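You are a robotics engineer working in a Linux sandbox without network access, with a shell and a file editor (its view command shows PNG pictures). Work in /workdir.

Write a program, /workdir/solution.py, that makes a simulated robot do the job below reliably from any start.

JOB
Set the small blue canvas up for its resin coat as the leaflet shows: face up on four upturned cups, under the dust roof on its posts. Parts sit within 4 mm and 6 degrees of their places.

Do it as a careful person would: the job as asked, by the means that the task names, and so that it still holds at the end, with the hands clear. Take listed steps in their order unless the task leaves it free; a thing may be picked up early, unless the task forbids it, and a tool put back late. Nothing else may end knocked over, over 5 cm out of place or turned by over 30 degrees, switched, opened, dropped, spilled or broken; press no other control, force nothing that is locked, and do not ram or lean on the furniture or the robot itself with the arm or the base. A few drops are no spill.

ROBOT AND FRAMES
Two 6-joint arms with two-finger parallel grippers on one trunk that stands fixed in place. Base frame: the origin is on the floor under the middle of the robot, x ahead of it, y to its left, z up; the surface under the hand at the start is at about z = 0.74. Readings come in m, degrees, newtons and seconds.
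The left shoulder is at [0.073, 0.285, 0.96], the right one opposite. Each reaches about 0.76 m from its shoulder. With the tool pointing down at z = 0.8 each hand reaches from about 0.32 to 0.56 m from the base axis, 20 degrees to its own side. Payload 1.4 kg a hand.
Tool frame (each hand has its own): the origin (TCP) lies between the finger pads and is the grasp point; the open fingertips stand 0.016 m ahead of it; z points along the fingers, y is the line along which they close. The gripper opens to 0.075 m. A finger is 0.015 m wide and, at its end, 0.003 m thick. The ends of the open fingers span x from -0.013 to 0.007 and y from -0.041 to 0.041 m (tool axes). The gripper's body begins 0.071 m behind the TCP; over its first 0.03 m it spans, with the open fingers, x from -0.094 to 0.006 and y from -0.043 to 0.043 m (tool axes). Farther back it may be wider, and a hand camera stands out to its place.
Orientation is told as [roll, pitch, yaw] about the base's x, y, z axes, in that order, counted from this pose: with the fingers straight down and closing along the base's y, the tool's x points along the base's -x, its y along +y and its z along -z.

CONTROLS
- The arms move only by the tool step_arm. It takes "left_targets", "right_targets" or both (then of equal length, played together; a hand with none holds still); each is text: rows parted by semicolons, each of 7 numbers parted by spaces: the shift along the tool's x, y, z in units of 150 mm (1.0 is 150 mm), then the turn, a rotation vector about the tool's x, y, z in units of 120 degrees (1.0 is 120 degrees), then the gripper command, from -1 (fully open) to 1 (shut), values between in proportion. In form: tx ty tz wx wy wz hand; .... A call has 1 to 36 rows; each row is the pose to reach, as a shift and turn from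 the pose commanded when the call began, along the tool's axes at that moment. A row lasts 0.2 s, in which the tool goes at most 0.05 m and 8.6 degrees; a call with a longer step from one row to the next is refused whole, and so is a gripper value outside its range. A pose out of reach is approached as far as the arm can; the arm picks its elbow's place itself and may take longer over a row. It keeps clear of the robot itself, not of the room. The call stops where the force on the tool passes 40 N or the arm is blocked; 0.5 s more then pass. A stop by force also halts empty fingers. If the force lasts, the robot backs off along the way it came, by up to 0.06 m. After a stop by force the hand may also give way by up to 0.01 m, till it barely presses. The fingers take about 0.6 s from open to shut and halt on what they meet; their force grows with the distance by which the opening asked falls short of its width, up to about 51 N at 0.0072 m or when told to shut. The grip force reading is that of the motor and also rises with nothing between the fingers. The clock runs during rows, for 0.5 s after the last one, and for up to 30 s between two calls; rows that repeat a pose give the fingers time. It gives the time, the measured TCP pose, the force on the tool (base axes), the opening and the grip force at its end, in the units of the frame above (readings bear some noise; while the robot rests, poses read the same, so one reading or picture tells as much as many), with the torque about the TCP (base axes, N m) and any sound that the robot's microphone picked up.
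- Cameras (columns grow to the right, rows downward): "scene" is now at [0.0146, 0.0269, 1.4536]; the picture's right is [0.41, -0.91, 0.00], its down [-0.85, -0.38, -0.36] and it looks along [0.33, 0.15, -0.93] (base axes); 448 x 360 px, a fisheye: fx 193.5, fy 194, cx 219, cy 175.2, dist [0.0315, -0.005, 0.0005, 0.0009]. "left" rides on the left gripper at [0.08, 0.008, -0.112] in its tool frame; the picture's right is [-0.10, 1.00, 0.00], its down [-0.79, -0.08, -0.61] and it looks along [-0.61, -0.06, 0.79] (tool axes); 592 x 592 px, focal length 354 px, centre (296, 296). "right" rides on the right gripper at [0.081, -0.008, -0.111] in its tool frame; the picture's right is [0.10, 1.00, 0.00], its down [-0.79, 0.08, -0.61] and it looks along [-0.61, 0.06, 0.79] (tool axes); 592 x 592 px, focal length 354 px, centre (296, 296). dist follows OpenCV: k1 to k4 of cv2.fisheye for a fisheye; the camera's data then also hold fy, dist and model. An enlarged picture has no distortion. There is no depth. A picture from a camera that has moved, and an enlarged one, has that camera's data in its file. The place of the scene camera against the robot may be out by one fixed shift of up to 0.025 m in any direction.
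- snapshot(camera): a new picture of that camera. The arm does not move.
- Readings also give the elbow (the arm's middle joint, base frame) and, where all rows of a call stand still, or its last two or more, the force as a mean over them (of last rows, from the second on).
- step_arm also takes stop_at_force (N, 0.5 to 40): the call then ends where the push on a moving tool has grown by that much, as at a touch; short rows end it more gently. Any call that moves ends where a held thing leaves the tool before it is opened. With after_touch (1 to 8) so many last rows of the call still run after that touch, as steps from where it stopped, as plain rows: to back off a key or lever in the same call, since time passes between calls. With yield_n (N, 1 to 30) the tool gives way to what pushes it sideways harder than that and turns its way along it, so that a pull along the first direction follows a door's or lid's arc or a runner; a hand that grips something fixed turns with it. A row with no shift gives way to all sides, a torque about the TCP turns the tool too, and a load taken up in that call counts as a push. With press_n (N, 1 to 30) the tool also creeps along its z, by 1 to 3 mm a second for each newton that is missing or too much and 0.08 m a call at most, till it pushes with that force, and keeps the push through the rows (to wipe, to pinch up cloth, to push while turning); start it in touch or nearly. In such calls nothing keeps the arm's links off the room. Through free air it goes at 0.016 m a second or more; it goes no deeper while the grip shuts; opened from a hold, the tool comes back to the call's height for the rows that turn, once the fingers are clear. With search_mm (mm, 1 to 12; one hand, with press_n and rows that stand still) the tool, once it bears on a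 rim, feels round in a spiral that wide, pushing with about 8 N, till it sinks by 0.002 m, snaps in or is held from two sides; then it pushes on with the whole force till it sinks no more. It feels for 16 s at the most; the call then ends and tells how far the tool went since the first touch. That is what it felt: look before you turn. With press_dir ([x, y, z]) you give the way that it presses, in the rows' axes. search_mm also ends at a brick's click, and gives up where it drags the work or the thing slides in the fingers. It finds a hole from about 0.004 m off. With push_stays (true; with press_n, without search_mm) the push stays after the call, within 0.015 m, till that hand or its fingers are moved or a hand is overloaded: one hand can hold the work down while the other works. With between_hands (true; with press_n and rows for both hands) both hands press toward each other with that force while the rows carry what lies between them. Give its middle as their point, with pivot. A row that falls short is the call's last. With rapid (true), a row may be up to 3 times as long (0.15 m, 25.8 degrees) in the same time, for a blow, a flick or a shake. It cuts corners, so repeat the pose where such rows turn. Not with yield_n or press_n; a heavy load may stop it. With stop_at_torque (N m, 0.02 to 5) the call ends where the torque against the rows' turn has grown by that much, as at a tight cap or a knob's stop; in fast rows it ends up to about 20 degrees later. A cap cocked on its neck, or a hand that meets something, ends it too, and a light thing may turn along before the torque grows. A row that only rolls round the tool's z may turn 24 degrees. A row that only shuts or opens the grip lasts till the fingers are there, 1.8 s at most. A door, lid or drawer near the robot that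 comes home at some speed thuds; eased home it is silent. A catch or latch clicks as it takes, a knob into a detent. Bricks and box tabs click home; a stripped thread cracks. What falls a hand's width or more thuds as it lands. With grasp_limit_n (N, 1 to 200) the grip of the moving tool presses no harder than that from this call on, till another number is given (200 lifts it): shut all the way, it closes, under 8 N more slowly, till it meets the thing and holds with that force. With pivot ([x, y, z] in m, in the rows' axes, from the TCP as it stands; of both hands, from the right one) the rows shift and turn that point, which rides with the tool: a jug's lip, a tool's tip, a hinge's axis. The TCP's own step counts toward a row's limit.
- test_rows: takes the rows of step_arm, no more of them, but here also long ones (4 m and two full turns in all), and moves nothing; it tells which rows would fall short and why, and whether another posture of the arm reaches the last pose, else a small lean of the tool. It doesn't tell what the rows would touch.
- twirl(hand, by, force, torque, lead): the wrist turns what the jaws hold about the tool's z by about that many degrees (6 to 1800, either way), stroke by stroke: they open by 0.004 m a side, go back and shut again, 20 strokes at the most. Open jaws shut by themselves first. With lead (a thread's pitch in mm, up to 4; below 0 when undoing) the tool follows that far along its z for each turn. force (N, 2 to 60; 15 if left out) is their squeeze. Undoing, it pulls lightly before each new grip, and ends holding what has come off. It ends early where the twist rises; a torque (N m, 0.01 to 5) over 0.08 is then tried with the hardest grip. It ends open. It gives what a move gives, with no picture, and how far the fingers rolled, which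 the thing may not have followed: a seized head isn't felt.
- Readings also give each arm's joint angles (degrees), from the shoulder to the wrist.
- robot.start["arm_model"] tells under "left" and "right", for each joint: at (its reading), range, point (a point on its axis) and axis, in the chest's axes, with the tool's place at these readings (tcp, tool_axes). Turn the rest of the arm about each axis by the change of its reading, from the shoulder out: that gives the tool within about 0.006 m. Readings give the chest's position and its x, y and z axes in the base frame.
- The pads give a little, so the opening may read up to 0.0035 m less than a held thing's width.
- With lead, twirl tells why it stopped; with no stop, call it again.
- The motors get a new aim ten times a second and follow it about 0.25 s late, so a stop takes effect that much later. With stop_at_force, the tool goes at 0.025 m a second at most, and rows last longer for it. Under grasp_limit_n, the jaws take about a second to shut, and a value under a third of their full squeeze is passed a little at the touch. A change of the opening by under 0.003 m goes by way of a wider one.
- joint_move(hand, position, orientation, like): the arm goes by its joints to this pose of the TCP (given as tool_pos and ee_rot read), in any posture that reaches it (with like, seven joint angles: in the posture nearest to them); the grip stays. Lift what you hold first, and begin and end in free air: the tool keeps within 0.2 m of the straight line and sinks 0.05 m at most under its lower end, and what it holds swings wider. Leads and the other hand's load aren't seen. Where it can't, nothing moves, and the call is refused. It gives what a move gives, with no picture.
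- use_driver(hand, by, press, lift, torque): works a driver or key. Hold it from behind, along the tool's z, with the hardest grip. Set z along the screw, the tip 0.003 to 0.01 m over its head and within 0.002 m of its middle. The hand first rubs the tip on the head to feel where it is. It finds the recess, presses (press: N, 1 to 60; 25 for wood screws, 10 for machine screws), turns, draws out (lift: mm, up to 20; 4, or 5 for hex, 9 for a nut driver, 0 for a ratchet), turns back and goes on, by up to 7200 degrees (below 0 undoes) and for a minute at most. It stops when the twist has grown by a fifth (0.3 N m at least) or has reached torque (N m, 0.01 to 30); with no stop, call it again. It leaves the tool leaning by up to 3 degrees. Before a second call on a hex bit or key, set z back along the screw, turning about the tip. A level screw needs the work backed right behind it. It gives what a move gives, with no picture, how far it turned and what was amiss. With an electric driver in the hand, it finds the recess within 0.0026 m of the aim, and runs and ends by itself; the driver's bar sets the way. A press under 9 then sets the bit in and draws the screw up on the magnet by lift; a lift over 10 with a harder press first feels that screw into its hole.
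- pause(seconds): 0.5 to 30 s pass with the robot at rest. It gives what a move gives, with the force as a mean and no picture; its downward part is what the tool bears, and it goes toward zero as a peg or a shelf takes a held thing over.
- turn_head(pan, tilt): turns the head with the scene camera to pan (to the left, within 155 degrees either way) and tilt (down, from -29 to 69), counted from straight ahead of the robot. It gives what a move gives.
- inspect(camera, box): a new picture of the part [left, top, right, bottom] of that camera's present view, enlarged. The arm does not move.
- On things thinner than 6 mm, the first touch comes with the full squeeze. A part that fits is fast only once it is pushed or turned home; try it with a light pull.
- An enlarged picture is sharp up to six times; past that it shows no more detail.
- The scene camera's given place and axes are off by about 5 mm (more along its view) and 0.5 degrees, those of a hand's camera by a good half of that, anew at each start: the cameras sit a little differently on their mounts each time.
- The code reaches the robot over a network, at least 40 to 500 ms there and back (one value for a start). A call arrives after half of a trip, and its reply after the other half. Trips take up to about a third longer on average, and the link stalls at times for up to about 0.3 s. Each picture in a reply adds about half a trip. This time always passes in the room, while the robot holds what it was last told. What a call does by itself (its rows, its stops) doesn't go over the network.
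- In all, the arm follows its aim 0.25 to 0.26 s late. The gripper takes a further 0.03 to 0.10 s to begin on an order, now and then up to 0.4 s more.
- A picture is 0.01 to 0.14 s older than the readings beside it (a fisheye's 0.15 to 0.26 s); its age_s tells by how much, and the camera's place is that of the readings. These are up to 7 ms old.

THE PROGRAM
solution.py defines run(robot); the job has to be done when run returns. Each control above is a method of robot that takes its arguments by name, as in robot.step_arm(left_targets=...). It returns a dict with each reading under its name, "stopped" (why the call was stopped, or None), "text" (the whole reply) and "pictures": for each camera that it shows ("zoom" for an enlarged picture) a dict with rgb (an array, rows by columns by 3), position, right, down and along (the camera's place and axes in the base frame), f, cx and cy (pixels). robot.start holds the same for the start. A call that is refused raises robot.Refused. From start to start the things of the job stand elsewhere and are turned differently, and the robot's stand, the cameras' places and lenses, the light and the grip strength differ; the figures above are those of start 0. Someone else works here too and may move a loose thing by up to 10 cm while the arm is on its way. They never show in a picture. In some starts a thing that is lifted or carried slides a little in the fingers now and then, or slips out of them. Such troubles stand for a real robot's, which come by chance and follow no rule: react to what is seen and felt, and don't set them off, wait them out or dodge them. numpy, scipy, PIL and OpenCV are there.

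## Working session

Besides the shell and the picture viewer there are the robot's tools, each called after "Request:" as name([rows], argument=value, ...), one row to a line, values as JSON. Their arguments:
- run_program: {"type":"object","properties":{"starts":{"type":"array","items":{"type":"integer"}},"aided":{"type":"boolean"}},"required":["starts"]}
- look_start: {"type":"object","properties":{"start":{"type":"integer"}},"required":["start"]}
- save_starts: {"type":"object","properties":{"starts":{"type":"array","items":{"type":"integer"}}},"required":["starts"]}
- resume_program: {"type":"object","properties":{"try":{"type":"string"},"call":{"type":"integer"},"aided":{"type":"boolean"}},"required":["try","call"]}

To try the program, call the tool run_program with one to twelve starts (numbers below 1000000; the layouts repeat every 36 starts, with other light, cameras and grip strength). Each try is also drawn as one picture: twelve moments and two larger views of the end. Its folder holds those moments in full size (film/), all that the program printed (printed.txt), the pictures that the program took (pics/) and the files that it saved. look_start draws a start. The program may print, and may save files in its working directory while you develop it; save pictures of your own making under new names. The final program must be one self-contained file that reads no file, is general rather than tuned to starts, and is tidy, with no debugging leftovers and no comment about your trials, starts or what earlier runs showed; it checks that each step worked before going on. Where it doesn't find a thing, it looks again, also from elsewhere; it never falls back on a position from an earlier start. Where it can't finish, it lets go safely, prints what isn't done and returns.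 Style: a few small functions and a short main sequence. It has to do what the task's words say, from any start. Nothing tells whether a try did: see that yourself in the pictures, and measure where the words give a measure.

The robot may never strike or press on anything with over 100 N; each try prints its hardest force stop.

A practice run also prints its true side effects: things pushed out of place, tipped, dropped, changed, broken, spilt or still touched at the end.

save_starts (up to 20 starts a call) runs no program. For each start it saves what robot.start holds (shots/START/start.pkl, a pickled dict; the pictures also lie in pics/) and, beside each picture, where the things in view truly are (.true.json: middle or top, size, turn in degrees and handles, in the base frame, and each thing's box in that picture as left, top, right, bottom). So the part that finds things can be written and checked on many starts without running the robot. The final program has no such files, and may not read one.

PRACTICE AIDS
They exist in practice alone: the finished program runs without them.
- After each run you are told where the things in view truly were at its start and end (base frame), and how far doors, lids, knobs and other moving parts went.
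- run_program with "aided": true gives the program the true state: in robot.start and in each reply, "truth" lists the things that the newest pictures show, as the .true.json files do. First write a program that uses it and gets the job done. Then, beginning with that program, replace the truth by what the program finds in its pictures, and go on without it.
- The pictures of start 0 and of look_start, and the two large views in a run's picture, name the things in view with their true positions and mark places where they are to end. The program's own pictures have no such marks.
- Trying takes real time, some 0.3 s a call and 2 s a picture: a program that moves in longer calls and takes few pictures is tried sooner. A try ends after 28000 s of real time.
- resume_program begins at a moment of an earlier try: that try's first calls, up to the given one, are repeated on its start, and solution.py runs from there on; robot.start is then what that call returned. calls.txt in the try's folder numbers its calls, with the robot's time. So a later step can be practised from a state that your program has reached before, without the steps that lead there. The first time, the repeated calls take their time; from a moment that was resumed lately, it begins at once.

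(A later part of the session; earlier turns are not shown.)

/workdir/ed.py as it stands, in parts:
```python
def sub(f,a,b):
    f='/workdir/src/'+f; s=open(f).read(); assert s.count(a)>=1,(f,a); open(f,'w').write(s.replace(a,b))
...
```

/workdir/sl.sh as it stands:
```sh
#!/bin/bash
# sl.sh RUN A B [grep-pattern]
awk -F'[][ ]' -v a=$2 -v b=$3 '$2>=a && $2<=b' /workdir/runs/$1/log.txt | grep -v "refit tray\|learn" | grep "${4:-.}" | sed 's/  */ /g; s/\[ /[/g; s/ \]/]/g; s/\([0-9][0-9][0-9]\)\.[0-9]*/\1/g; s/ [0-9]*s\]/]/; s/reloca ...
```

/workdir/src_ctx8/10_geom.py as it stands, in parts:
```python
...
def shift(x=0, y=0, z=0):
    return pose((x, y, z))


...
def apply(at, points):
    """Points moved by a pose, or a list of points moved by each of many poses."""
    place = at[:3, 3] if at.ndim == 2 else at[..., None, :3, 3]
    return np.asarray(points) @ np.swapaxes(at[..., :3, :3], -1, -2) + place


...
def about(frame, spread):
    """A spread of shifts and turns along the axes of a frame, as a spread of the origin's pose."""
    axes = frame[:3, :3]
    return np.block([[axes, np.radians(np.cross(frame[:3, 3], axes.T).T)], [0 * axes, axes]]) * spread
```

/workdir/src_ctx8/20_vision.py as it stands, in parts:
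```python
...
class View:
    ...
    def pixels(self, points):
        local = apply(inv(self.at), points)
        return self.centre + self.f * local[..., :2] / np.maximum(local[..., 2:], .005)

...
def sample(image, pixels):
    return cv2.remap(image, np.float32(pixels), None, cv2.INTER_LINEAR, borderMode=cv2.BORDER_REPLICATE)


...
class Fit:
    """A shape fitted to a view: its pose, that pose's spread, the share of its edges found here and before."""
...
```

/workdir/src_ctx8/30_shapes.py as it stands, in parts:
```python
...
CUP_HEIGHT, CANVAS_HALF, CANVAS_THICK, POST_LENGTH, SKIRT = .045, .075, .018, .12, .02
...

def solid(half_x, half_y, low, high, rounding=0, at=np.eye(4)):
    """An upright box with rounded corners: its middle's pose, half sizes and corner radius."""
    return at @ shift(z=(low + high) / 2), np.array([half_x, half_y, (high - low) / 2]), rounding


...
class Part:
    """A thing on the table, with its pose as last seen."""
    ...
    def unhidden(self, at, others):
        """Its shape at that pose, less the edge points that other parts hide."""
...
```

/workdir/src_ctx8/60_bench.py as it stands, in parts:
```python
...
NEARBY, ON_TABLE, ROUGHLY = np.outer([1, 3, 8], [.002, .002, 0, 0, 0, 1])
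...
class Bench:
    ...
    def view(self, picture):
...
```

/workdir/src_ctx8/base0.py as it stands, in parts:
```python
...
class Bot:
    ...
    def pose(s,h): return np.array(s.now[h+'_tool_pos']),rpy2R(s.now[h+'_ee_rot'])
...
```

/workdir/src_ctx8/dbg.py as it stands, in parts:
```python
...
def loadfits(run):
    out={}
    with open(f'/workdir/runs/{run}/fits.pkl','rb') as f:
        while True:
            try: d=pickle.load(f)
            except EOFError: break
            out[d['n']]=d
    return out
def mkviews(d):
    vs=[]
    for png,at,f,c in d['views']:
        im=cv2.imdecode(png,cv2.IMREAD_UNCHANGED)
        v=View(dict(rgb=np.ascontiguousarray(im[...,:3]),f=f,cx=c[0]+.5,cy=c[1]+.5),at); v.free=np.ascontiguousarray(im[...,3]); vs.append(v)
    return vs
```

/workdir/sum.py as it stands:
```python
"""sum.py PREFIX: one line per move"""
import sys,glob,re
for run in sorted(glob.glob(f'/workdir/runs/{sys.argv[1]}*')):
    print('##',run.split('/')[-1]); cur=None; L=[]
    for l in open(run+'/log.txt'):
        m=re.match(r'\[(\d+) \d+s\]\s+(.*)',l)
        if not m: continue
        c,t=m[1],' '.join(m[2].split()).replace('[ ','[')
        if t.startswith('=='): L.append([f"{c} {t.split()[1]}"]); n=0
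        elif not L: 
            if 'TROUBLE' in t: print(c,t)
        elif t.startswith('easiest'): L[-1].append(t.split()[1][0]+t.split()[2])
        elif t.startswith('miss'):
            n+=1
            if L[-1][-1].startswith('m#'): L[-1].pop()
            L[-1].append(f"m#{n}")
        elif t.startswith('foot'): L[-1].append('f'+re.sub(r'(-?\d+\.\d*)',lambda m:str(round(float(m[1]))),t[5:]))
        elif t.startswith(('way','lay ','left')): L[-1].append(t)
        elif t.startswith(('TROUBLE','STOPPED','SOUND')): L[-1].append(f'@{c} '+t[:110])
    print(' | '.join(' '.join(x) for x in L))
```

```bash
cd /workdir && python3 sum.py 041
```

```text
## 041_start37
30 cup r1.4 m#2 | 63 cup r1.4 m#1 | 89 cup r0.7 m#1 | 115 cup r0.7 m#1 | 141 canvas r10.5 way -6 10 slant 15 lay 1 24 m#1 | 167 canvas r0.0 left 4.4 3.4 left 2.5 0.2 | 185 post r3.3 m#3 f[1 0 -8] f[1 0 -21] | 229 post r3.0 m#4 f[0 0 -7] f[1 0 -22] | 276 post r3.0 m#1 f[0 0 -6] f[1 0 -20] | 310 post r3.6 m#1 f[0 0 -6] f[2 0 -22] | 343 roof r2.3 m#3
## 041_start38
40 cup r2.1 m#1 | 70 cup r1.2 m#1 | 96 cup r1.2 m#1 | 122 cup r0.7 m#1 | 148 canvas l7.3 way -3 8 slant 0 lay -93 18 m#4 | 183 canvas l3.9 left 3.8 -1.2 | 199 canvas l3.9 left 4.1 -1.3 | 215 canvas l3.9 left 3.1 -1.5 | 231 canvas l3.9 left 3.0 -2.0 | 247 canvas l3.9 left 3.6 -2.0 | 263 canvas l3.9 left 3.0 -2.1 | 279 canvas l3.9 left 3.0 -2.2 | 295 canvas l3.9 left 3.7 -2.4 | 311 canvas l3.9 left 3.8 -2.4
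## 041_start40
40 cup r2.6 m#1 | 70 cup l1.3 m#1 | 96 cup r1.4 m#1 | 122 cup r0.9 m#1 | 148 canvas l16.0 way -95 28 slant 15 lay -93 14 m#2 | 177 canvas l0.8 left 5.6 4.9 left 1.3 0.8 left 0.7 -0.0 | 197 canvas r7.5 left 4.3 2.4 left 2.3 2.3 left 0.5 0.5 | 219 post r1.5 m#3 f[0 0 -7] f[0 0 -22] | 263 post l2.0 m#1 f[0 0 -7] f[1 0 -22 ] | 295 post r2.5 m#2 f[0 0 -5] f[0 0 -21] | 334 post r2.0 m#3 f[0 0 -5] f[0 0 -22] | 376 post r1.6 m#1 f[0 0 -6] f[0 0 -22] | 409 roof l1.5 m#2
## 041_start47
40 cup r26.2 m#1 | 70 cup r1.1 m#2 | 99 cup r1.1 m#2 | 128 cup r0.7 m#1 | 154 canvas r8.5 way 0 20 slant -5 lay -12 14 m#2 | 183 post r1.7 m#1 f[0 0 -6] f[1 0 -22] | 219 post l3.4 m#2 f[1 0 -5] f[2 -1 -22] | 254 post r2.5 m#2 f[0 0 -6] f[0 0 -20] | 293 post r2.4 m#5 f[1 0 -7] f[1 0 -20] | 345 post r3.0 m#1 f[0 0 -5] f[1 1 -22] | 380 roof l2.8 m#5
## 041_start48
40 cup r1.3 m#3 | 76 cup r1.3 m#1 | 102 cup r0.9 m#2 | 131 cup r0.7 m#1 | 157 canvas l12.9 way -90 24 slant 15 lay -93 8 m#2 | 186 canvas l0.7 left 4.6 1.9 left 2.6 0.1 | 204 post r3.8 m#1 f[0 0 -5] f[0 0 -22] | 240 post r1.9 m#1 f[0 0 -7] f[0 0 -22] | 275 post r1.8 m#1 f[0 0 -9 ] f[0 0 -21 ] | 309 post r1.8 m#2 f[0 0 -5] f[0 0 -21] | 346 roof l2.4 m#3
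## 041_start57
40 cup r1.4 m#1 | 70 cup r0.8 m#2 | 99 cup r1.5 m#2 | 128 cup r0.9 m#1 | 154 canvas l8.2 way 9 8 slant -5 lay -87 18 m#1 | 180 canvas l0.8 left 5.8 3.3 left 1.4 -1.5 | 198 post r1.6 m#1 f[0 0 -8] f[0 0 -21] | 234 post l1.8 m#2 f[1 0 -3] f[0 0 -11] f[0 -1 -21] | 271 post r2.0 m#1 f[0 0 -6] f[0 0 -22] | 306 post r1.8 m#1 f[1 0 -4] f[1 0 -22] | 340 post r1.6 m#1 f[0 0 -6] f[0 0 -22] | 373 roof l1.3 m#2
## 041_start58
40 cup r1.7 m#1 | 70 cup r1.3 m#2 | 99 cup r0.8 m#1 | 125 cup r0.7 m#1 | 151 canvas l11.4 way -85 20 slant 10 lay 2 14 m#2 | 180 canvas r0.2 left 5.5 5.4 left 1.1 0.5 | 198 canvas l0.5 left 6.2 0.6 | 214 post r4.6 m#1 f[6 1 0 ] @232 TROUBLE a post does not enter its socket | 234 post m#2 f[6 0 0] @249 TROUBLE a post does not enter its socket | 263 post m#1 f[-1 -1 -6] f[0 0 -21] | 287 post r2.6 m#1 f[0 0 -5] f[1 0 -22] | 322 post r2.7 m#1 f[0 0 -5] f[0 0 -22] | 356 post r3.4 m#1 f[0 0 -6] f[0 0 -21] | 389 roof r3.7 m#2
## 041_start59
40 cup r2.5 m#1 | 70 cup r1.5 @82 STOPPED step_arm stopped in row 9 (right hand): the held thing left the tool; the commanded pose is now the me @82 TROUBLE the right arm stopped: stopped in row 9 (right hand): the held thing left the tool; the commanded pose | 84 cup m#1 | 104 cup l1.1 m#1 | 130 cup r0.8 m#1 | 156 canvas r7.7 way 0 18 slant -10 lay -5 12 m#1 | 182 canvas l0.3 left 3.4 3.4 left -1.0 -1.0 | 200 canvas l0.3 left 2.5 2.5 left 0.2 0.2 | 218 canvas l0.3 left 2.1 2.1 left 0.9 0.9 left -0.7 -0.7 | 238 canvas l0.3 left 2.6 2.1 left 0.6 0.6 | 256 canvas l0.3 left 2.5 2.1 left 0.4 0.4 | 274 post r1.8 m#1 f[0 0 -6] f[0 0 -22] | 310 post l3.0 m#1 f[0 0 -8] f[0 0 -20] | 341 post r2.6 m#3 f[1 0 -2] f[0 0 -9] f[0 0 -22] | 386 post r2.8 m#3 f[0 0 -6] f[1 0 -22 ] | 428 post r3.4 m#1 f[0 0 -6] f[0 0 -21] | 461 roof l2.5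 m#2
```

```bash
cd /workdir && ./sl.sh 041_start38 176 216 | cut -c1-230; echo; ./sl.sh 041_start59 176 275 | grep -v "travel\|park" | cut -c1-200 | head -60
```

```text
[181] fit100 attempt/update canvas sh 0.65 n 156 [407 49.4 789] yaw -2.6 lean 0.0 d [-1.1 5.8 0.] T [429, 41, 798] 177 0 E [-1.1 -0.2 -0.]
[182] fit101 rr canvas sh 0.63 n 151 [421 48.8 789] yaw -2.8 lean 0.0 d [13. 5.2 0.] T [429, 41, 798] 177 0 E [13. -0.8 -0.]
[183] fit102 rr canvas sh 0.64 n 153 [421 48.9 789] yaw -2.8 lean 0.0 d [13.1 5.2 0.] T [429, 41, 798] 177 0 E [13.1 -0.8 -0.]
[183] == canvas [421 48.9 789] yaw -2.8 lean 0.0 -> [408 43.7 789] yaw -3.0 lean 0.0
[183] easiest left 3.9
[183] push [-1. 0.1 0.] 21 tool z [0.5 -0. -0.9] x [-0.9 0. -0.5]
[184] nudge/travel l n21 [509 40.4 848] lag [-1.8 2.1 3.7] q [-31 52 62 41 12 22] w 74.9 g 0.0 F [2.0, -2.0, 0.7]
[185] fit103 nudge/register tray sh 0.00 n 0 [408 43.7 740] yaw -3.0 lean 0.0 d [0. 0. 0.] T [429, 35, 753] -3.0 0 E [0. 0. 0.]
[186] nudge/glide l n15 [512 38.4 812] lag [1.8 0. 2.9] q [-31 54 66 34 12 23] w 74.9 g 0.0 F [-3.9, 1.8, -0.2]
[187] step/glide l n21 [493 40. 808] lag [-1.2 0.8 -2.] q [-32 51 72 32 13 23] w 74.9 g 0.1 F [-2.5, 1.8, 0.1]
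[188] fit104 nudge/refit canvas sh 0.65 n 134 [408 49.8 789] yaw -2.5 lean 0.0 d [-3.4 0.4 0.] T [429, 41, 798] 177 0 E [-0.4 0.1 -0.]
[188] left 3.8 -1.2
[189] step/glide l n3 [503 35.8 816] lag [0.7 -2.9 6.2] q [-32 52 69 33 13 23] w 74.9 g 0.1 F [-5.0, 3.4, 0.3]
[190] withdraw/glide l n12 [501 40.8 833] lag [-2. 2.1 -7.1] q [-32 51 66 38 12 23] w 74.9 g 0.0 F [1.9, -0.9, -0.9]
[191] park/travel l n22 [94.5 551 999] lag [-0.4 -3.1 -4.9] q [75 -1 101 74 0 1] w 74.9 g 0.0 F [0.8, 2.8, 1.3]
[198] fit107 rr canvas sh 0.63 n 151 [421 49.1 789] yaw -2.9 lean 0.0 d [13.5 -0.7 0.] T [429, 41, 798] 177 0 E [13.1 -0.6 -0.]
[199] fit108 rr canvas sh 0.62 n 150 [421 49.1 789] yaw -2.8 lean 0.0 d [13.5 -0.7 0.] T [429, 41, 798] 177 0 E [13.1 -0.6 -0.]
[199] == canvas [421 49.1 789] yaw -2.9 lean 0.0 -> [408 43.7 789] yaw -3.0 lean 0.0
[199] easiest left 3.9
[199] push [-1. 0.1 0.] 21 tool z [0.5 -0. -0.9] x [-0.9 0. -0.5]
[200] nudge/travel l n21 [507 40.8 848] lag [-3.3 2.4 3.6] q [-31 52 62 42 12 22] w 74.9 g 0.0 F [-8.9, 5.9, -0.1]
[201] fit109 nudge/register tray sh 0.00 n 0 [408 43.7 740] yaw -3.0 lean 0.0 d [0. 0. 0.] T [429, 35, 753] -3.0 0 E [0. 0. 0.]
[202] nudge/glide l n16 [509 38.8 808] lag [-1.5 0.4 -1.4] q [-31 54 66 34 12 23] w 74.9 g 0.1 F [-1.3, -0.4, -0.8]
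[203] step/glide l n21 [494 39.4 808] lag [-0.9 0.2 -1.7] q [-32 51 72 32 12 23] w 74.9 g 0.0 F [-2.3, 1.8, -1.2]
[204] fit110 nudge/refit canvas sh 0.67 n 141 [408 49.9 789] yaw -2.5 lean 0.0 d [-3.8 0.3 0.] T [429, 41, 798] 177 0 E [-0.4 0.2 -0.]
[204] left 4.1 -1.3
[205] step/glide l n3 [502 35.7 815] lag [-0.3 -3.1 5.7] q [-32 52 70 32 12 23] w 74.9 g 0.1 F [-7.1, 4.2, 0.4]
[206] withdraw/glide l n12 [501 40.3 836] lag [-1.4 1.6 -3.3] q [-32 51 66 39 12 23] w 74.9 g 0.0 F [-5.8, 3.5, -0.5]
[207] park/travel l n22 [93.6 551 998] lag [-1.3 -3.5 -5.8] q [75 -1 101 74 0 0] w 74.9 g 0.1 F [1.6, 1.5, 0.6]
[214] fit113 rr canvas sh 0.63 n 151 [421 49.1 789] yaw -2.9 lean 0.0 d [13.6 -0.8 0.] T [429, 41, 798] 177 0 E [13.1 -0.6 -0.]
[215] fit114 rr canvas sh 0.62 n 148 [421 49.1 789] yaw -2.9 lean 0.0 d [13.6 -0.8 0.] T [429, 41, 798] 177 0 E [13.1 -0.6 -0.]
[215] == canvas [421 49.1 789] yaw -2.9 lean 0.0 -> [408 43.7 789] yaw -3.0 lean 0.0
[215] easiest left 3.9
[215] push [-1. 0.1 0.] 21 tool z [0.5 -0. -0.9] x [-0.9 0. -0.5]
[216] nudge/travel l n21 [510 40.4 850] lag [-0.9 2.1 5.4] q [-31 51 62 41 12 22] w 74.9 g 0.0 F [2.7, -0.7, 1.3]

[180] fit95 attempt/update canvas sh 0.73 n 176 [465 7.6 789] yaw 85.3 lean 0.0 d [-8.4 0.2 0.] T [474, -10, 798] -95.0 0 E [-1.4 0.2 0.]
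[181] fit96 rr canvas sh 0.75 n 181 [465 7.6 789] yaw 85.3 lean 0.0 d [-8.3 0.2 0.] T [474, -10, 798] -95.0 0 E [-1.3 0.2 0.]
[182] fit97 rr canvas sh 0.75 n 179 [465 8. 789] yaw 85.4 lean 0.0 d [-7.9 0.6 0.] T [474, -10, 798] -95.0 0 E [-0.9 0.6 0.]
[182] == canvas [465 7.6 789] yaw 85.3 lean 0.0 -> [473 7.4 789] yaw 85.3 lean 0.0
[182] easiest left 0.3
[182] push [1. -0.1 0.] 16 tool z [0.7 -0.1 -0.7] x [-0.7 0.1 -0.7]
[184] fit98 nudge/register tray sh 0.92 n 189 [473 7.4 740] yaw 85.4 lean 0.3 d [-0.4 -0. 0.7] T [481, -10, 753] -95.0 0 E [-0.4 -0.1 0.7]
[185] nudge/glide l n15 [370 12.7 817] lag [3. -3.4 7.9] q [-51 28 118 0 29 38] w 74.9 g 0.0 F [0.1, 1.2, 0.8]
[186] step/glide l n18 [380 11.2 815] lag [1.3 -4. 5.9] q [-50 29 116 0 28 37] w 74.9 g 0.0 F [-0.7, 1.0, 0.4]
[187] fit99 nudge/refit canvas sh 0.71 n 73 [466 1.3 789] yaw 84.7 lean 0.0 d [-4.5 -5.8 0.] T [476, -10, 798] -95.0 0 E [-1.9 -6.1 0.]
[187] left 3.4 3.4
[188] step/glide l n13 [384 11.3 817] lag [2.3 -3.6 7.5] q [-50 30 115 0 28 37] w 74.9 g 0.0 F [0.8, -1.3, -0.4]
[189] fit100 nudge/refit canvas sh 0.71 n 72 [469 0.8 789] yaw 84.6 lean 0.0 d [-5.9 -6. 0.] T [479, -10, 798] -95.0 0 E [-0.9 -6.7 0.]
[189] left -1.0 -1.0
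[190] step/glide l n3 [378 13.7 812] lag [3.8 -1.9 2.8] q [-50 30 116 0 28 37] w 74.9 g 0.1 F [3.8, -3.1, -0.3]
[191] withdraw/glide l n12 [377 11.2 845] lag [3. -4.4 6.3] q [-50 25 114 7 29 38] w 74.9 g 0.1 F [1.5, -2.1, -3.0]
[198] fit103 attempt/update canvas sh 0.74 n 177 [470 6.7 789] yaw 84.4 lean 0.0 d [0.5 6. 0.] T [479, -10, 798] -95.0 0 E [-0.4 -0.7 0.]
[199] fit104 rr canvas sh 0.76 n 183 [470 7.1 789] yaw 84.5 lean 0.0 d [0.8 6.3 0.] T [479, -10, 798] -95.0 0 E [-0.1 -0.4 0.]
[200] fit105 rr canvas sh 0.75 n 179 [470 7.2 789] yaw 84.5 lean 0.0 d [1. 6.5 0.] T [479, -10, 798] -95.0 0 E [0. -0.2 0.]
[200] == canvas [470 7.1 789] yaw 84.5 lean 0.0 -> [473 7.4 789] yaw 85.3 lean 0.0
[200] easiest left 0.3
[200] push [1. -0.1 0.] 12 tool z [0.7 -0.1 -0.7] x [-0.7 0.1 -0.7]
[202] fit106 nudge/register tray sh 0.91 n 173 [473 7.3 740] yaw 85.4 lean 0.2 d [0.2 -0.1 0.5] T [482, -10, 753] -95.0 0 E [0.1 -0.1 0.5]
[203] nudge/glide l n15 [374 11.8 816] lag [2.8 -4.1 7.4] q [-50 29 116 0 28 38] w 74.9 g 0.0 F [-0.6, 0.4, -0.6]
[204] step/glide l n15 [380 10.5 817] lag [2.1 -4.8 7.8] q [-50 29 115 0 28 37] w 74.9 g 0.1 F [-0.3, 0.8, 0.0]
[205] fit107 nudge/refit canvas sh 0.75 n 76 [470 1.2 789] yaw 84.5 lean 0.0 d [-2.2 -5.7 0.] T [479, -10, 798] -95.0 0 E [-0.7 -6.2 0.]
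[205] left 2.5 2.5
[206] step/glide l n12 [383 10.8 815] lag [1.9 -4.3 6.3] q [-50 30 115 0 28 37] w 74.9 g 0.0 F [-0.7, -0.6, -1.3]
[207] fit108 nudge/refit canvas sh 0.69 n 72 [470 0.7 789] yaw 84.7 lean 0.0 d [-4.3 -6. 0.] T [480, -10, 798] -95.0 0 E [-1.6 -6.7 0.]
[207] left 0.2 0.2
[208] step/glide l n3 [377 11.4 812] lag [4.5 -4.3 3.2] q [-50 30 116 0 28 37] w 74.9 g 0.0 F [2.9, -2.0, -1.4]
[209] withdraw/glide l n12 [376 11.9 844] lag [2.8 -3.8 4.6] q [-50 25 114 7 29 38] w 74.9 g 0.0 F [2.0, -2.7, -0.9]
[216] fit111 attempt/update canvas sh 0.74 n 178 [470 6.6 789] yaw 84.6 lean 0.0 d [0.7 5.9 0.] T [480, -10, 798] -95.0 0 E [-0.9 -0.8 0.]
[217] fit112 rr canvas sh 0.78 n 186 [471 7. 789] yaw 84.6 lean 0.0 d [1.1 6.3 0.] T [480, -10, 798] -95.0 0 E [-0.5 -0.4 0.]
[218] fit113 rr canvas sh 0.75 n 181 [471 7.2 789] yaw 84.7 lean 0.0 d [1.2 6.5 0.] T [480, -10, 798] -95.0 0 E [-0.4 -0.2 0.]
[218] == canvas [471 7. 789] yaw 84.6 lean 0.0 -> [473 7.4 789] yaw 85.3 lean 0.0
[218] easiest left 0.3
[218] push [1. -0.1 0.] 11 tool z [0.7 -0.1 -0.7] x [-0.7 0.1 -0.7]
[220] fit114 nudge/register tray sh 0.91 n 182 [473 7. 740] yaw 85.4 lean 0.2 d [-0.4 -0.4 0.6] T [482, -10, 753] -95.0 0 E [-0.5 -0.4 0.6]
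[221] nudge/glide l n15 [374 11.7 816] lag [2. -4.1 6.9] q [-51 29 116 0 28 38] w 74.9 g 0.1 F [0.8, 0.4, -0.9]
[222] step/glide l n15 [381 11.2 816] lag [2.6 -4. 7.4] q [-50 29 115 1 28 37] w 74.9 g 0.0 F [-0.3, 1.1, -0.4]
[223] fit115 nudge/refit canvas sh 0.72 n 74 [470 1.1 789] yaw 84.7 lean 0.0 d [-2. -5.8 0.] T [480, -10, 798] -95.0 0 E [-1.2 -6.3 0.]
[223] left 2.1 2.1
[224] step/glide l n12 [382 12. 815] lag [1.7 -3.1 5.8] q [-50 30 115 0 28 37] w 74.9 g 0.0 F [-0.8, 0.1, -0.6]
[225] fit116 nudge/refit canvas sh 0.71 n 74 [470 0.9 789] yaw 84.7 lean 0.0 d [-3.5 -5.9 0.] T [480, -10, 798] -95.0 0 E [-1.4 -6.5 0.]
[225] left 0.9 0.9
[226] step/glide l n11 [384 11.2 816] lag [2.3 -3.8 6.5] q [-49 30 115 0 28 37] w 74.9 g 0.0 F [-1.6, 1.2, 0.2]
[227] fit117 nudge/refit canvas sh 0.80 n 74 [470 7. 789] yaw 84.5 lean 0.0 d [-4.5 0.3 0.] T [480, -10, 798] -95.0 0 E [-0.9 -0.4 0.]
[227] left -0.7 -0.7
[228] step/glide l n3 [378 12.7 812] lag [4.5 -3. 2.9] q [-50 30 116 0 28 37] w 74.9 g 0.0 F [2.7, -2.1, -1.4]
[229] withdraw/glide l n12 [376 12.1 844] lag [2.5 -3.6 4.5] q [-50 25 114 7 29 38] w 74.9 g 0.0 F [1.0, -0.1, -0.9]
[237] fit120 rr canvas sh 0.75 n 180 [471 7.2 789] yaw 84.7 lean 0.0 d [0.5 0.2 0.] T [480, -10, 798] -95.0 0 E [-0.3 -0.2 0.]
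[238] fit121 rr canvas sh 0.76 n 183 [471 6.9 789] yaw 84.6 lean 0.0 d [0.2 -0.2 0.] T [480, -10, 798] -95.0 0 E [-0.7 -0.6 0.]
[238] == canvas [471 6.9 789] yaw 84.6 lean 0.0 -> [473 7.4 789] yaw 85.3 lean 0.0
[238] easiest left 0.3
[238] push [1. -0.1 0.] 12 tool z [0.7 -0.1 -0.7] x [-0.7 0.1 -0.7]
[240] fit122 nudge/register tray sh 0.92 n 184 [473 7.3 740] yaw 85.5 lean 0.2 d [-0.4 -0.2 0.5] T [482, -10, 753] -95.0 0 E [-0.4 -0.2 0.5]
[241] nudge/glide l n15 [374 12.8 815] lag [2. -3. 6.3] q [-50 29 116 0 28 38] w 74.9 g 0.1 F [-0.4, -0.4, -1.3]
[242] step/glide l n15 [381 11.3 815] lag [2.1 -3.9 6.4] q [-50 29 115 0 28 37] w 74.9 g 0.0 F [-0.6, 0.8, -0.3]
[243] fit123 nudge/refit canvas sh 0.70 n 73 [470 1.2 789] yaw 84.6 lean 0.0 d [-1.5 -5.6 0.] T [480, -10, 798] -95.0 0 E [-1.2 -6.3 0.]
```

```bash
cd /workdir && cat show.py && cat src/dbg.py && python3 show.py 041_start38 101 104
```

```text
"""show.py RUN n n n ... [z=ZOOM]: fits drawn -> pics/m.png"""
from lib import *
run=sys.argv[1]; F=loadfits(run); ims=[]
for n in sys.argv[2:]:
    d=F[int(n)]; v=mkviews(d)[0]; p=Part(d['name'] or 'tray')
    S=2; img=cv2.resize(v.rgb,None,fx=S,fy=S,interpolation=cv2.INTER_CUBIC)
    e=p.edges((inv(d['at'])@v.at)[:3,3]); px=v.pixels(apply(d['at'],e[:,:3])); ok=sample(v.free,px[None])[0]>0
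    for q in (px[ok]+.5)*S-.5: cv2.circle(img,(int(q[0]*16),int(q[1]*16)),16,(0,255,0),-1,cv2.LINE_AA,4)
    c=((px[ok].min(0)+px[ok].max(0))/2*S).astype(int) if ok.any() else np.array(img.shape[1::-1])//2
    h=int(max(np.ptp(px[ok],axis=0).max()*S*.6,150)) if ok.any() else 500
    img=np.pad(img,((h,h),(h,h),(0,0)))[c[1]:c[1]+2*h,c[0]:c[0]+2*h]
    ims.append(cv2.resize(img,(600,600),interpolation=cv2.INTER_AREA))
while len(ims)>2 and len(ims)%2: ims.append(ims[0]*0)
cv2.imwrite('pics/m.png',(np.vstack([np.hstack(ims[i:i+2]) for i in range(0,len(ims),2)]))[...,::-1])
def campose(c): 
    u,_,vt=np.linalg.svd(np.array([c['right'],c['down'],c['along']]).T)
    return pose(c['position'],u@vt)
def draw(view,shape,at,img=None,col=(255,0,0)):
    img=view.rgb.copy() if img is None else img
    e=shape((inv(at)@view.at)[:3,3]); px=view.pixels(apply(at,e[:,:3]))
    ok=sample(view.free,px[None])[0]>0
    for p in px[ok]: cv2.circle(img,(int(p[0]*16),int(p[1]*16)),14,col,-1,cv2.LINE_AA,4)
    return img
def fitdims(data,mk,D,keys,spread=(.012,.012,.012,3,3,3),reaches=(14,12,10,8,6,5,4,4,3,3,3)):
    data=[list(d) for d in data]; D=dict(D); S=np.diag(spread); n=len(keys)
    for reach in reaches:
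        A=[];b=[];W=[]
        for j,(v,at) in enumerate(data):
            eye=(inv(at)@v.at)[:3,3]; e=mk(D)(eye)
            seen=sample(v.free,v.pixels(apply(at,e[:,:3]))[None])[0]>0
            st,rates,col=crossings(v,e,at,reach); off,w=nearest_edges(st,col,reach)
            J=np.zeros((len(off),n+6*len(data))); J[:,n+6*j:n+6*j+6]=rates@S
            for i,k in enumerate(keys):
                for eps in (1e-9,-1e-9):
                    e2=mk({**D,k:D[k]+eps})(eye)
                    if len(e2)==len(e): break
                J[:,i]=np.sum((e2-e)[seen,:3]/eps*rates[:,:3],1)*.002
            A.append(J);b.append(off);W.append(w)
        A=np.vstack(A);b=np.concatenate(b);W=np.concatenate(W);x=np.zeros(A.shape[1])
        for _ in range(5):
            t=W/(1+((b-A@x)/(reach/3))**2)**2
            H=A.T*t@A+np.eye(len(x)); x=np.linalg.solve(H,A.T@(t*b))
        for i,k in enumerate(keys): D[k]+=x[i]*.002
        for j,d in enumerate(data): d[1]=d[1]@from_vector(S@x[n+6*j:n+6*j+6])
    sd=np.sqrt(np.diag(inv(H)))
    print({k:(round(float(D[k])*1000,2),round(float(sd[i])*2,2)) for i,k in enumerate(keys)},np.mean(abs(b-A@x)<1.5))
    return D,data
def loadfits(run):
    out={}
    with open(f'/workdir/runs/{run}/fits.pkl','rb') as f:
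        while True:
            try: d=pickle.load(f)
            except EOFError: break
            out[d['n']]=d
    return out
def mkviews(d):
    vs=[]
    for png,at,f,c in d['views']:
        im=cv2.imdecode(png,cv2.IMREAD_UNCHANGED)
        v=View(dict(rgb=np.ascontiguousarray(im[...,:3]),f=f,cx=c[0]+.5,cy=c[1]+.5),at); v.free=np.ascontiguousarray(im[...,3]); vs.append(v)
    return vs
```

View /workdir/pics/m.png

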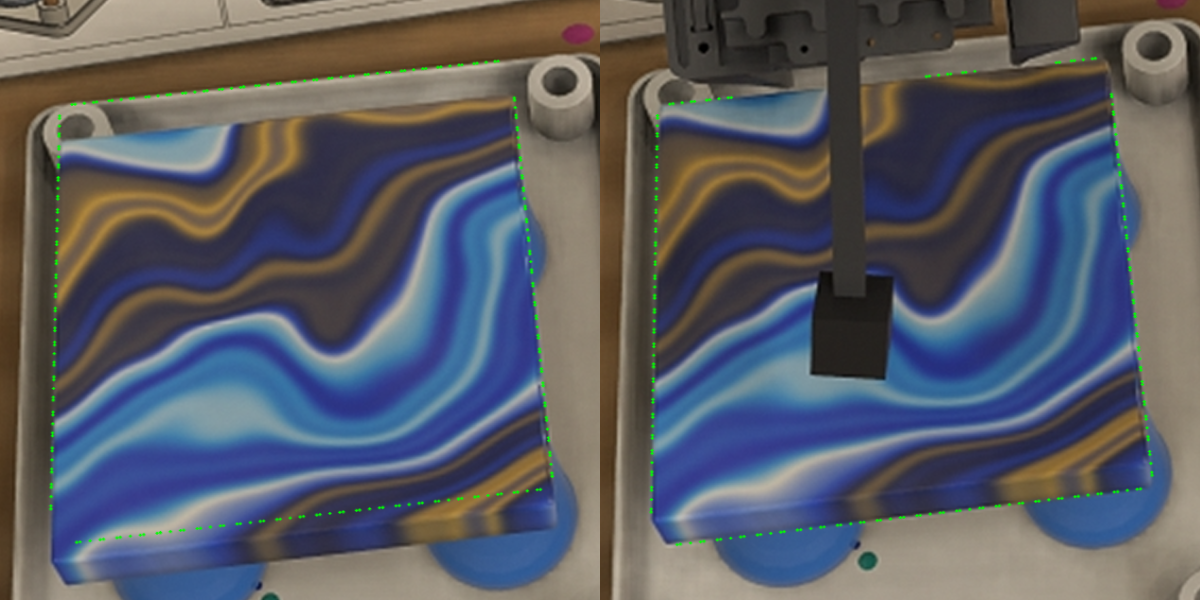

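```bash
cd /workdir && cat ed.py lib.py && python3 - <<'E'
import sys; sys.path.insert(0,'/workdir')
from ed import *
sub(S,'''def solid(half_x''','''def face_of(view, at, half):
    """The plane of the canvas's face as from straight above, in millimetres, to half of them each way."""
    x, y = np.mgrid[-half:half + 1, -half:half + 1] / 1000
    return sample(view.tone, view.pixels(apply(at, np.stack([x, y, 0 * x + CANVAS_THICK], -1))))


def by_painting(view, painting, at):
    """The canvas's pose shifted to where its painting shows; its outline alone may be taken for the tray's."""
    seen = face_of(view, at, len(painting) // 2 + 25)
    match = np.max([cv2.matchTemplate(seen, np.rot90(painting, k), cv2.TM_CCOEFF_NORMED) for k in range(4)], 0)
    by_painting.score = match.max()
    return at @ shift(*(np.array(np.unravel_index(match.argmax(), match.shape)) - 25) / 1000)


def solid(half_x''')
E
cat > p1.py <<'E'
from lib import *
import glob, os
for run in sorted(glob.glob('runs/03[6-9]*')+glob.glob('runs/04*')):
    run=os.path.basename(run)
    if not os.path.exists(f'runs/{run}/fits.pkl'): continue
    F=loadfits(run); P=None; out=[]; tr=None
    for n,d in F.items():
        t=[x for x in d['truth'] if x['name']=='drip tray']
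        if t: tr=t[0]
        if d['name']!='canvas' or d['by'][0]!='refit': continue
        v=mkviews(d)[0]
        t=[x for x in d['truth'] if x['name'].endswith('blue canvas')]
        if not t: continue
        tray=[a for nm,a,_ in d['parts'] if nm=='tray'][0]
        err=lambda at:(1000*(at[:2,3]-tray[:2,3]-np.array(t[0]['centre'][:2])+tr['centre'][:2]))
        if P is None:
            P=face_of(v,d['at'],70)
        part=Part('canvas',d['at']); others=[Part(nm,a) for nm,a,me in d['parts'] if nm!='canvas']
        at=by_painting(v,P,d['at'])
        f=Fit(v,part.unhidden(at,others),at,about(pose((0,0,0),at[:3,:3].T),NEARBY/2))
        out.append(f"{d['by'][1][:3]} {norm(err(d['at'])):.1f}>{norm(err(at)):.1f}>{norm(err(f.at)):.1f}({by_painting.score:.2f},{f.share:.2f})")
    print(run,' '.join(out[:12]))
E
python3 p1.py
```

```text
def sub(f,a,b):
    f='/workdir/src/'+f; s=open(f).read(); assert s.count(a)>=1,(f,a); open(f,'w').write(s.replace(a,b))
def between(f,a,b,new):
    f='/workdir/src/'+f; s=open(f).read(); i=s.index(a); j=s.index(b,i) if b else len(s); open(f,'w').write(s[:i]+new+s[j:])
V,S,K,A,B,H,J='20_vision.py 30_shapes.py 40_kin.py 50_arm.py 60_bench.py 70_handle.py 80_job.py'.split()
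import glob,pickle,sys,json,time
for f in sorted(glob.glob('/workdir/src/[1-9]*.py'))+['/workdir/src/dbg.py']: exec(compile(open(f).read(),f,'exec'))
from mont import mont
np.set_printoptions(precision=2,suppress=True,linewidth=200)
MM=np.array([1000,1000,1000,1,1,1])
036_start16 add 1.6>1.6>1.6(1.00,0.91)
036_start37 add 0.3>0.3>0.3(1.00,0.96)
036_start4 add 0.7>0.7>0.7(1.00,0.95)
036_start48 add 0.8>0.8>0.8(1.00,0.94)
036_start57 add 1.5>1.5>1.5(1.00,0.94)
036_start9 add 1.0>1.0>1.0(1.00,0.97)
037_start16 add 1.6>1.6>1.6(1.00,0.92) pic 1.2>1.2>1.2(0.98,0.92) rel 0.7>0.7>0.7(1.00,0.76) rel 0.7>0.7>0.7(1.00,0.76) nud 0.6>0.6>0.6(0.88,0.72) nud 0.7>0.7>0.7(0.88,0.72) rel 0.8>0.8>0.8(1.00,0.74) rel 0.8>0.8>0.8(1.00,0.74)
037_start37 add 0.9>0.9>0.9(1.00,0.95) pic 1.0>1.0>1.0(0.96,0.94) rel 0.7>0.7>0.7(1.00,0.72) rel 22.9>0.7>0.9(0.99,0.70) nud 11.4>0.7>0.6(0.48,0.70) nud 6.9>2.0>0.5(0.42,0.67) rel 0.2>0.2>0.2(1.00,0.69) rel 22.4>0.9>0.1(0.99,0.70)
037_start40 add 1.0>1.0>1.0(1.00,0.96) pic 1.1>1.1>1.1(0.98,0.93) rel 0.2>0.2>0.2(1.00,0.71) rel 0.3>0.3>0.3(1.00,0.71) nud 0.8>0.8>0.8(0.99,0.74) nud 0.7>0.7>0.7(0.99,0.73) rel 1.0>1.0>1.0(1.00,0.76) rel 1.0>1.0>1.0(1.00,0.75)
037_start42 add 0.6>0.6>0.7(1.00,0.92) pic 0.6>0.5>0.6(0.79,0.91) rel 0.5>0.5>0.4(1.00,0.75) rel 0.4>0.4>0.5(1.00,0.75) nud 6.2>1.5>0.7(0.43,0.81) nud 6.0>1.4>1.3(0.41,0.81) nud 5.8>1.9>0.6(0.41,0.81) rel 0.8>0.8>0.8(1.00,0.74) rel 0.9>0.9>0.9(1.00,0.73)
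037_start43 add 0.9>0.9>0.9(1.00,0.92)
037_start45 add 1.0>1.0>1.0(1.00,0.95) pic 0.3>0.3>0.3(0.87,0.94) rel 0.9>1.6>0.9(0.99,0.71) rel 0.8>1.6>0.8(0.99,0.71) nud 0.9>0.9>0.9(0.99,0.71) nud 1.5>1.5>1.5(0.99,0.74) rel 1.3>1.3>1.3(1.00,0.74) rel 1.4>1.4>1.4(1.00,0.73)
038_start40 add 1.0>1.0>1.0(1.00,0.96) pic 1.0>1.0>1.0(0.98,0.94) rel 1.1>1.1>1.1(1.00,0.70) rel 0.9>0.9>0.9(1.00,0.70) nud 0.6>0.6>0.6(0.99,0.72) nud 1.2>1.2>1.2(0.99,0.74) nud 1.2>1.2>1.3(0.99,0.73) rel 1.3>1.3>1.3(1.00,0.74) rel 1.4>1.4>1.3(1.00,0.75)
038_start42 add 0.6>0.6>0.6(1.00,0.92) rel 1.0>1.0>1.0(1.00,0.96) rel 1.4>1.4>1.4(1.00,0.95) pic 1.0>1.9>1.0(0.78,0.94) rel 0.9>0.9>0.9(1.00,0.75) rel 0.9>0.9>0.9(1.00,0.75) nud 1.1>1.1>1.1(0.98,0.79) nud 0.4>0.4>0.4(0.98,0.79) rel 0.5>0.5>0.5(1.00,0.78) rel 0.0>0.0>0.0(1.00,0.78)
038_start43 add 0.9>0.9>0.9(1.00,0.92) pic 1.1>1.1>1.1(0.97,0.94) rel 0.6>0.6>0.6(1.00,0.68) rel 0.6>0.6>0.6(1.00,0.70) rel 11.4>9.9>11.4(0.97,0.58) rel 81.1>69.2>68.9(0.43,0.14) nud 1.0>1.0>1.0(0.91,0.65) nud 0.7>0.7>0.7(0.91,0.64) rel 0.5>0.5>0.5(1.00,0.62) rel 0.5>0.5>0.5(1.00,0.68)
038_start44 add 0.9>0.9>0.9(1.00,0.95) pic 0.8>0.8>0.8(0.90,0.93) rel 0.6>0.6>0.6(0.99,0.72) rel 0.7>0.7>0.7(0.99,0.70) nud 0.7>0.7>0.7(0.99,0.73) nud 0.1>0.1>0.1(0.99,0.77) rel 0.1>0.1>0.1(0.99,0.75) rel 0.1>0.1>0.1(0.99,0.75) rel 0.5>0.5>0.5(0.99,0.72) rel 0.5>0.5>0.6(0.99,0.72) nud 13.9>6.4>6.5(0.38,0.45) rel 13.9>0.8>1.0(0.40,0.44)
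038_start45 add 0.7>0.7>0.7(1.00,0.95) pic 0.2>0.9>0.2(0.87,0.93) rel 0.0>0.0>0.0(0.99,0.71) rel 0.1>1.0>0.1(0.99,0.69) nud 0.7>0.7>0.7(0.99,0.72) nud 0.6>0.6>0.6(0.99,0.75) rel 0.5>0.5>0.5(0.99,0.74) rel 0.5>0.5>0.5(1.00,0.73)
038_start47 add 0.5>0.5>0.5(1.00,0.92) pic 1.4>0.1>1.4(0.57,0.83) rel 0.7>0.7>0.7(1.00,0.72) rel 0.8>0.8>0.8(1.00,0.71) nud 0.8>0.3>0.8(0.49,0.75) nud 1.0>0.1>1.0(0.44,0.74) nud 0.8>0.5>0.8(0.46,0.76) rel 0.6>0.6>0.6(1.00,0.74) rel 0.6>0.6>0.6(1.00,0.72)
039_start39 add 2.0>2.0>2.0(1.00,0.94) pic 1.3>2.1>1.3(0.59,0.93) rel 0.4>0.4>0.4(1.00,0.70) rel 33.8>10.6>8.3(0.60,0.49) nud 1.5>0.9>1.5(0.34,0.68) nud 4.8>2.5>0.7(0.25,0.62) nud 5.2>2.5>1.1(0.25,0.65) rel 0.9>0.9>0.9(1.00,0.72) rel 1.3>1.3>1.3(1.00,0.75) nud 1.4>1.4>1.4(1.00,0.74) nud 1.3>1.3>1.3(1.00,0.74) rel 1.3>1.3>1.3(1.00,0.75)
039_start41 add 2.0>2.0>2.0(1.00,0.95) pic 1.7>2.7>1.8(0.60,0.89) rel 0.9>0.9>0.9(1.00,0.73) rel 0.4>0.4>0.4(1.00,0.74) nud 5.2>2.0>0.7(0.49,0.76) nud 6.0>1.1>0.6(0.49,0.78) rel 1.1>1.1>1.1(1.00,0.73) rel 1.1>1.1>1.1(1.00,0.73)
039_start42 add 0.3>0.3>0.3(1.00,0.90) pic 0.3>1.3>0.3(0.62,0.87) rel 1.1>1.1>1.1(1.00,0.72) rel 0.6>0.6>0.6(1.00,0.72)
039_start44 add 1.0>1.0>1.0(1.00,0.94) pic 1.5>1.5>1.5(0.90,0.93) rel 0.4>0.4>0.4(0.99,0.72) rel 0.8>0.8>0.8(0.99,0.70) nud 0.8>0.8>0.8(0.99,0.72) nud 0.9>0.9>0.9(0.99,0.73) nud 0.7>0.7>0.7(0.99,0.75) rel 0.9>0.9>0.9(0.99,0.74) rel 1.1>1.1>1.1(0.99,0.74)
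039_start46 add 0.7>0.7>0.7(1.00,0.90) pic 0.8>2.1>0.8(0.47,0.84) rel 0.4>0.4>0.4(1.00,0.76) rel 0.0>0.0>0.0(1.00,0.76) nud 0.7>1.8>0.6(0.43,0.78) nud 0.6>2.3>0.6(0.43,0.80) nud 0.7>2.5>0.7(0.42,0.81) rel 0.6>0.6>0.6(1.00,0.77) rel 0.6>0.6>0.6(1.00,0.77)
039_start47 add 0.5>0.5>0.5(1.00,0.93) pic 1.3>0.2>1.3(0.56,0.82) rel 1.0>1.0>1.0(1.00,0.72) rel 0.9>0.9>0.9(1.00,0.71) nud 1.3>0.4>1.3(0.48,0.74) nud 0.9>0.2>0.9(0.47,0.73) nud 1.3>1.0>1.2(0.45,0.74) rel 1.0>1.0>1.0(1.00,0.71) rel 1.0>1.0>1.0(1.00,0.72)
039_start49 add 2.8>2.8>2.8(1.00,0.95) pic 2.2>2.2>2.2(0.83,0.92) rel 1.2>1.3>1.2(0.99,0.72) rel 1.1>1.3>1.1(0.99,0.72) nud 0.7>0.7>0.7(0.99,0.73) nud 0.8>0.8>0.8(0.99,0.76) nud 1.0>1.0>1.0(0.99,0.80) rel 1.2>1.2>1.2(1.00,0.80) rel 0.7>0.7>0.7(1.00,0.79) nud 1.0>0.9>1.0(0.53,0.82) nud 1.2>0.7>1.2(0.50,0.73) nud 6.5>0.7>0.9(0.50,0.75)
039_start50 add 0.6>0.6>0.6(1.00,0.92) pic 2.0>1.4>2.0(0.59,0.81) rel 0.6>0.6>0.6(1.00,0.75) rel 0.6>0.6>0.6(1.00,0.76) nud 1.4>0.4>1.4(0.46,0.80) nud 1.1>0.6>1.0(0.44,0.83) nud 1.2>0.2>1.1(0.44,0.75) rel 0.9>0.9>0.9(1.00,0.75) rel 0.6>0.6>0.6(1.00,0.75)
040_start47 add 0.4>0.4>0.4(1.00,0.93) pic 1.3>0.6>1.2(0.56,0.84) rel 0.9>0.9>0.9(1.00,0.71) rel 0.7>0.7>0.7(1.00,0.71) nud 0.7>0.4>0.7(0.48,0.72) nud 0.9>0.5>0.9(0.46,0.75) nud 0.4>0.6>0.4(0.47,0.74) rel 0.5>0.5>0.5(1.00,0.73) rel 0.3>0.3>0.3(1.00,0.71)
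040_start51 add 1.3>1.3>1.3(1.00,0.94) pic 1.8>0.8>1.8(0.83,0.91) rel 0.0>1.0>0.0(0.99,0.72) rel 0.1>1.0>0.0(0.99,0.71) nud 0.1>0.1>0.1(0.99,0.73) nud 0.5>0.5>0.5(0.99,0.78) rel 0.9>1.0>0.8(0.99,0.75) rel 0.9>1.0>0.8(0.99,0.74)
040_start53 add 2.2>2.2>2.2(1.00,0.95) pic 1.5>1.5>1.5(0.99,0.93) rel 1.1>1.1>1.1(0.99,0.65) rel 1.2>1.2>1.2(1.00,0.68) nud 1.4>1.4>1.4(0.99,0.74) nud 1.1>1.1>1.1(0.99,0.74) rel 0.9>0.9>0.9(1.00,0.72) rel 1.0>1.0>1.0(1.00,0.70)
040_start54 add 2.1>2.1>2.1(1.00,0.93) pic 2.0>3.0>2.0(0.86,0.90) rel 0.5>0.5>0.5(1.00,0.75) rel 0.2>0.2>0.2(1.00,0.66) nud 0.6>0.6>0.6(0.99,0.65) nud 0.4>0.4>0.5(0.99,0.76) rel 0.5>1.2>0.5(0.99,0.69) rel 0.6>1.2>0.6(1.00,0.67) nud 0.8>0.2>0.8(0.77,0.85) nud 0.4>0.4>0.4(0.75,0.84) nud 0.4>1.0>0.4(0.74,0.77) nud 0.9>0.3>0.9(0.73,0.78)
040_start55 add 1.6>1.6>1.6(1.00,0.92) pic 2.0>2.0>2.0(0.88,0.91) rel 0.4>0.4>0.4(0.99,0.65) rel 0.4>0.4>0.4(0.99,0.70) nud 0.9>0.9>0.9(0.99,0.75) nud 0.8>0.8>0.8(0.99,0.76) nud 0.5>0.5>0.5(0.99,0.74) rel 0.5>0.5>0.5(0.99,0.73) rel 1.0>1.0>1.0(0.99,0.73)
040_start56 add 0.9>0.9>0.9(1.00,0.91) pic 0.6>1.9>0.6(0.36,0.95) rel 0.4>0.4>0.4(1.00,0.75) rel 0.3>0.3>0.3(1.00,0.75) nud 6.0>1.1>0.1(0.51,0.73) nud 5.9>1.1>0.1(0.50,0.73) nud 6.1>1.4>0.1(0.48,0.72) nud 6.0>0.8>0.3(0.48,0.73) rel 0.2>0.2>0.2(1.00,0.75) rel 0.2>0.2>0.2(1.00,0.75)
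040_start77 add 2.1>2.1>2.1(1.00,0.95) pic 13.1>1.2>2.4(0.40,0.89) rel 2.2>2.2>2.2(1.00,0.94) rel 1.6>1.6>1.6(1.00,0.93) pic 13.4>1.2>2.4(0.42,0.88) rel 2.2>2.2>2.2(1.00,0.94) rel 1.5>1.5>1.5(1.00,0.93) pic 12.9>1.2>2.3(0.40,0.89) rel 2.2>2.2>2.2(1.00,0.94) rel 1.6>1.6>1.6(1.00,0.93) pic 13.5>1.2>2.4(0.40,0.91) rel 2.2>2.2>2.2(1.00,0.93)
040_start80 add 1.4>1.4>1.4(1.00,0.93) pic 2.2>2.2>2.2(0.93,0.93) rel 1.6>1.6>1.6(0.99,0.69) rel 1.6>1.6>1.6(0.99,0.71) nud 0.9>0.9>0.9(0.99,0.70) nud 1.0>1.0>1.0(0.99,0.74) nud 1.1>1.1>1.1(0.99,0.74) rel 1.0>1.0>1.0(0.99,0.74) rel 0.8>0.8>0.8(0.99,0.72)
041_start37 add 0.9>0.9>0.9(1.00,0.95) pic 1.1>1.1>1.1(0.96,0.95) rel 0.8>0.8>0.8(1.00,0.70) rel 20.8>0.4>0.7(0.99,0.70) nud 3.4>1.1>1.3(0.47,0.66) nud 0.7>0.7>0.7(0.48,0.70) rel 0.9>0.9>0.9(1.00,0.72) rel 0.9>0.9>0.9(1.00,0.72)
041_start38 add 1.2>1.2>1.2(1.00,0.95) pic 1.0>1.7>1.0(0.90,0.96) rel 13.1>1.2>0.8(0.99,0.69) rel 13.1>1.2>0.8(0.99,0.69) nud 0.4>0.4>0.4(0.87,0.65) rel 13.1>0.2>0.6(0.99,0.67) rel 13.1>0.2>0.6(0.99,0.67) nud 0.5>0.5>0.5(0.87,0.67) rel 13.1>0.2>0.6(0.99,0.67) rel 13.2>0.2>0.6(0.99,0.67) nud 0.5>0.5>0.5(0.87,0.65) rel 14.1>0.1>0.1(1.00,0.68)
041_start40 add 0.7>0.7>0.7(1.00,0.96) pic 1.0>1.0>1.0(0.98,0.95) rel 1.0>1.0>1.0(1.00,0.71) rel 1.0>1.0>1.0(1.00,0.70) nud 1.0>1.0>1.0(0.99,0.70) nud 0.8>0.8>0.8(0.99,0.74) nud 0.7>0.7>0.7(0.99,0.74) rel 0.9>0.9>0.9(1.00,0.75) rel 0.9>0.9>0.9(1.00,0.75) nud 1.0>0.5>1.0(0.65,0.67) nud 0.9>0.6>0.9(0.63,0.67) nud 1.3>0.9>1.3(0.62,0.69)
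041_start47 add 0.5>0.5>0.5(1.00,0.92) pic 1.7>1.0>1.7(0.57,0.85) rel 0.3>0.3>0.3(1.00,0.72) rel 0.3>0.3>0.3(1.00,0.72)
041_start48 add 0.9>0.9>0.9(1.00,0.93) pic 1.0>1.0>1.0(0.97,0.94) rel 0.5>0.5>0.5(1.00,0.76) rel 0.4>0.4>0.4(1.00,0.76) nud 0.5>0.5>0.5(0.99,0.80) nud 0.4>0.4>0.4(0.99,0.81) rel 0.3>0.3>0.3(1.00,0.74) rel 0.3>0.3>0.3(1.00,0.75)
041_start57 add 1.4>1.4>1.4(1.00,0.95) pic 1.3>1.3>1.3(0.88,0.93) rel 0.9>0.4>0.8(0.99,0.79) rel 1.0>0.3>0.9(1.00,0.70) nud 2.1>1.1>2.1(0.99,0.61) nud 0.2>0.2>0.2(0.99,0.63) rel 1.9>0.3>0.4(1.00,0.67) rel 2.0>0.1>0.1(0.99,0.65)
041_start58 add 0.6>0.6>0.6(1.00,0.93) pic 0.5>1.7>0.5(0.86,0.90) rel 0.9>0.9>0.9(0.99,0.65) rel 0.9>0.9>0.9(0.99,0.66) nud 1.0>0.8>1.0(0.48,0.80) nud 1.2>0.9>1.1(0.46,0.73) rel 1.0>1.4>1.0(0.99,0.55) rel 0.9>1.3>0.9(0.99,0.55) nud 1.3>0.8>1.3(0.92,0.64) rel 0.8>1.1>0.8(0.99,0.56) rel 1.0>1.0>1.0(0.99,0.68)
041_start59 add 1.4>1.4>1.4(1.00,0.95) pic 2.2>1.0>2.2(0.57,0.89) rel 1.3>1.3>1.3(1.00,0.75) rel 1.1>1.1>1.1(1.00,0.75) nud 6.4>0.8>1.4(0.39,0.78) nud 6.7>0.7>0.4(0.37,0.81) rel 0.4>0.4>0.4(1.00,0.76) rel 0.2>0.2>0.2(1.00,0.75) nud 6.3>1.1>0.1(0.38,0.80) nud 6.9>0.2>1.1(0.38,0.79) rel 0.7>0.7>0.7(1.00,0.78) rel 0.5>0.5>0.5(1.00,0.76)
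```

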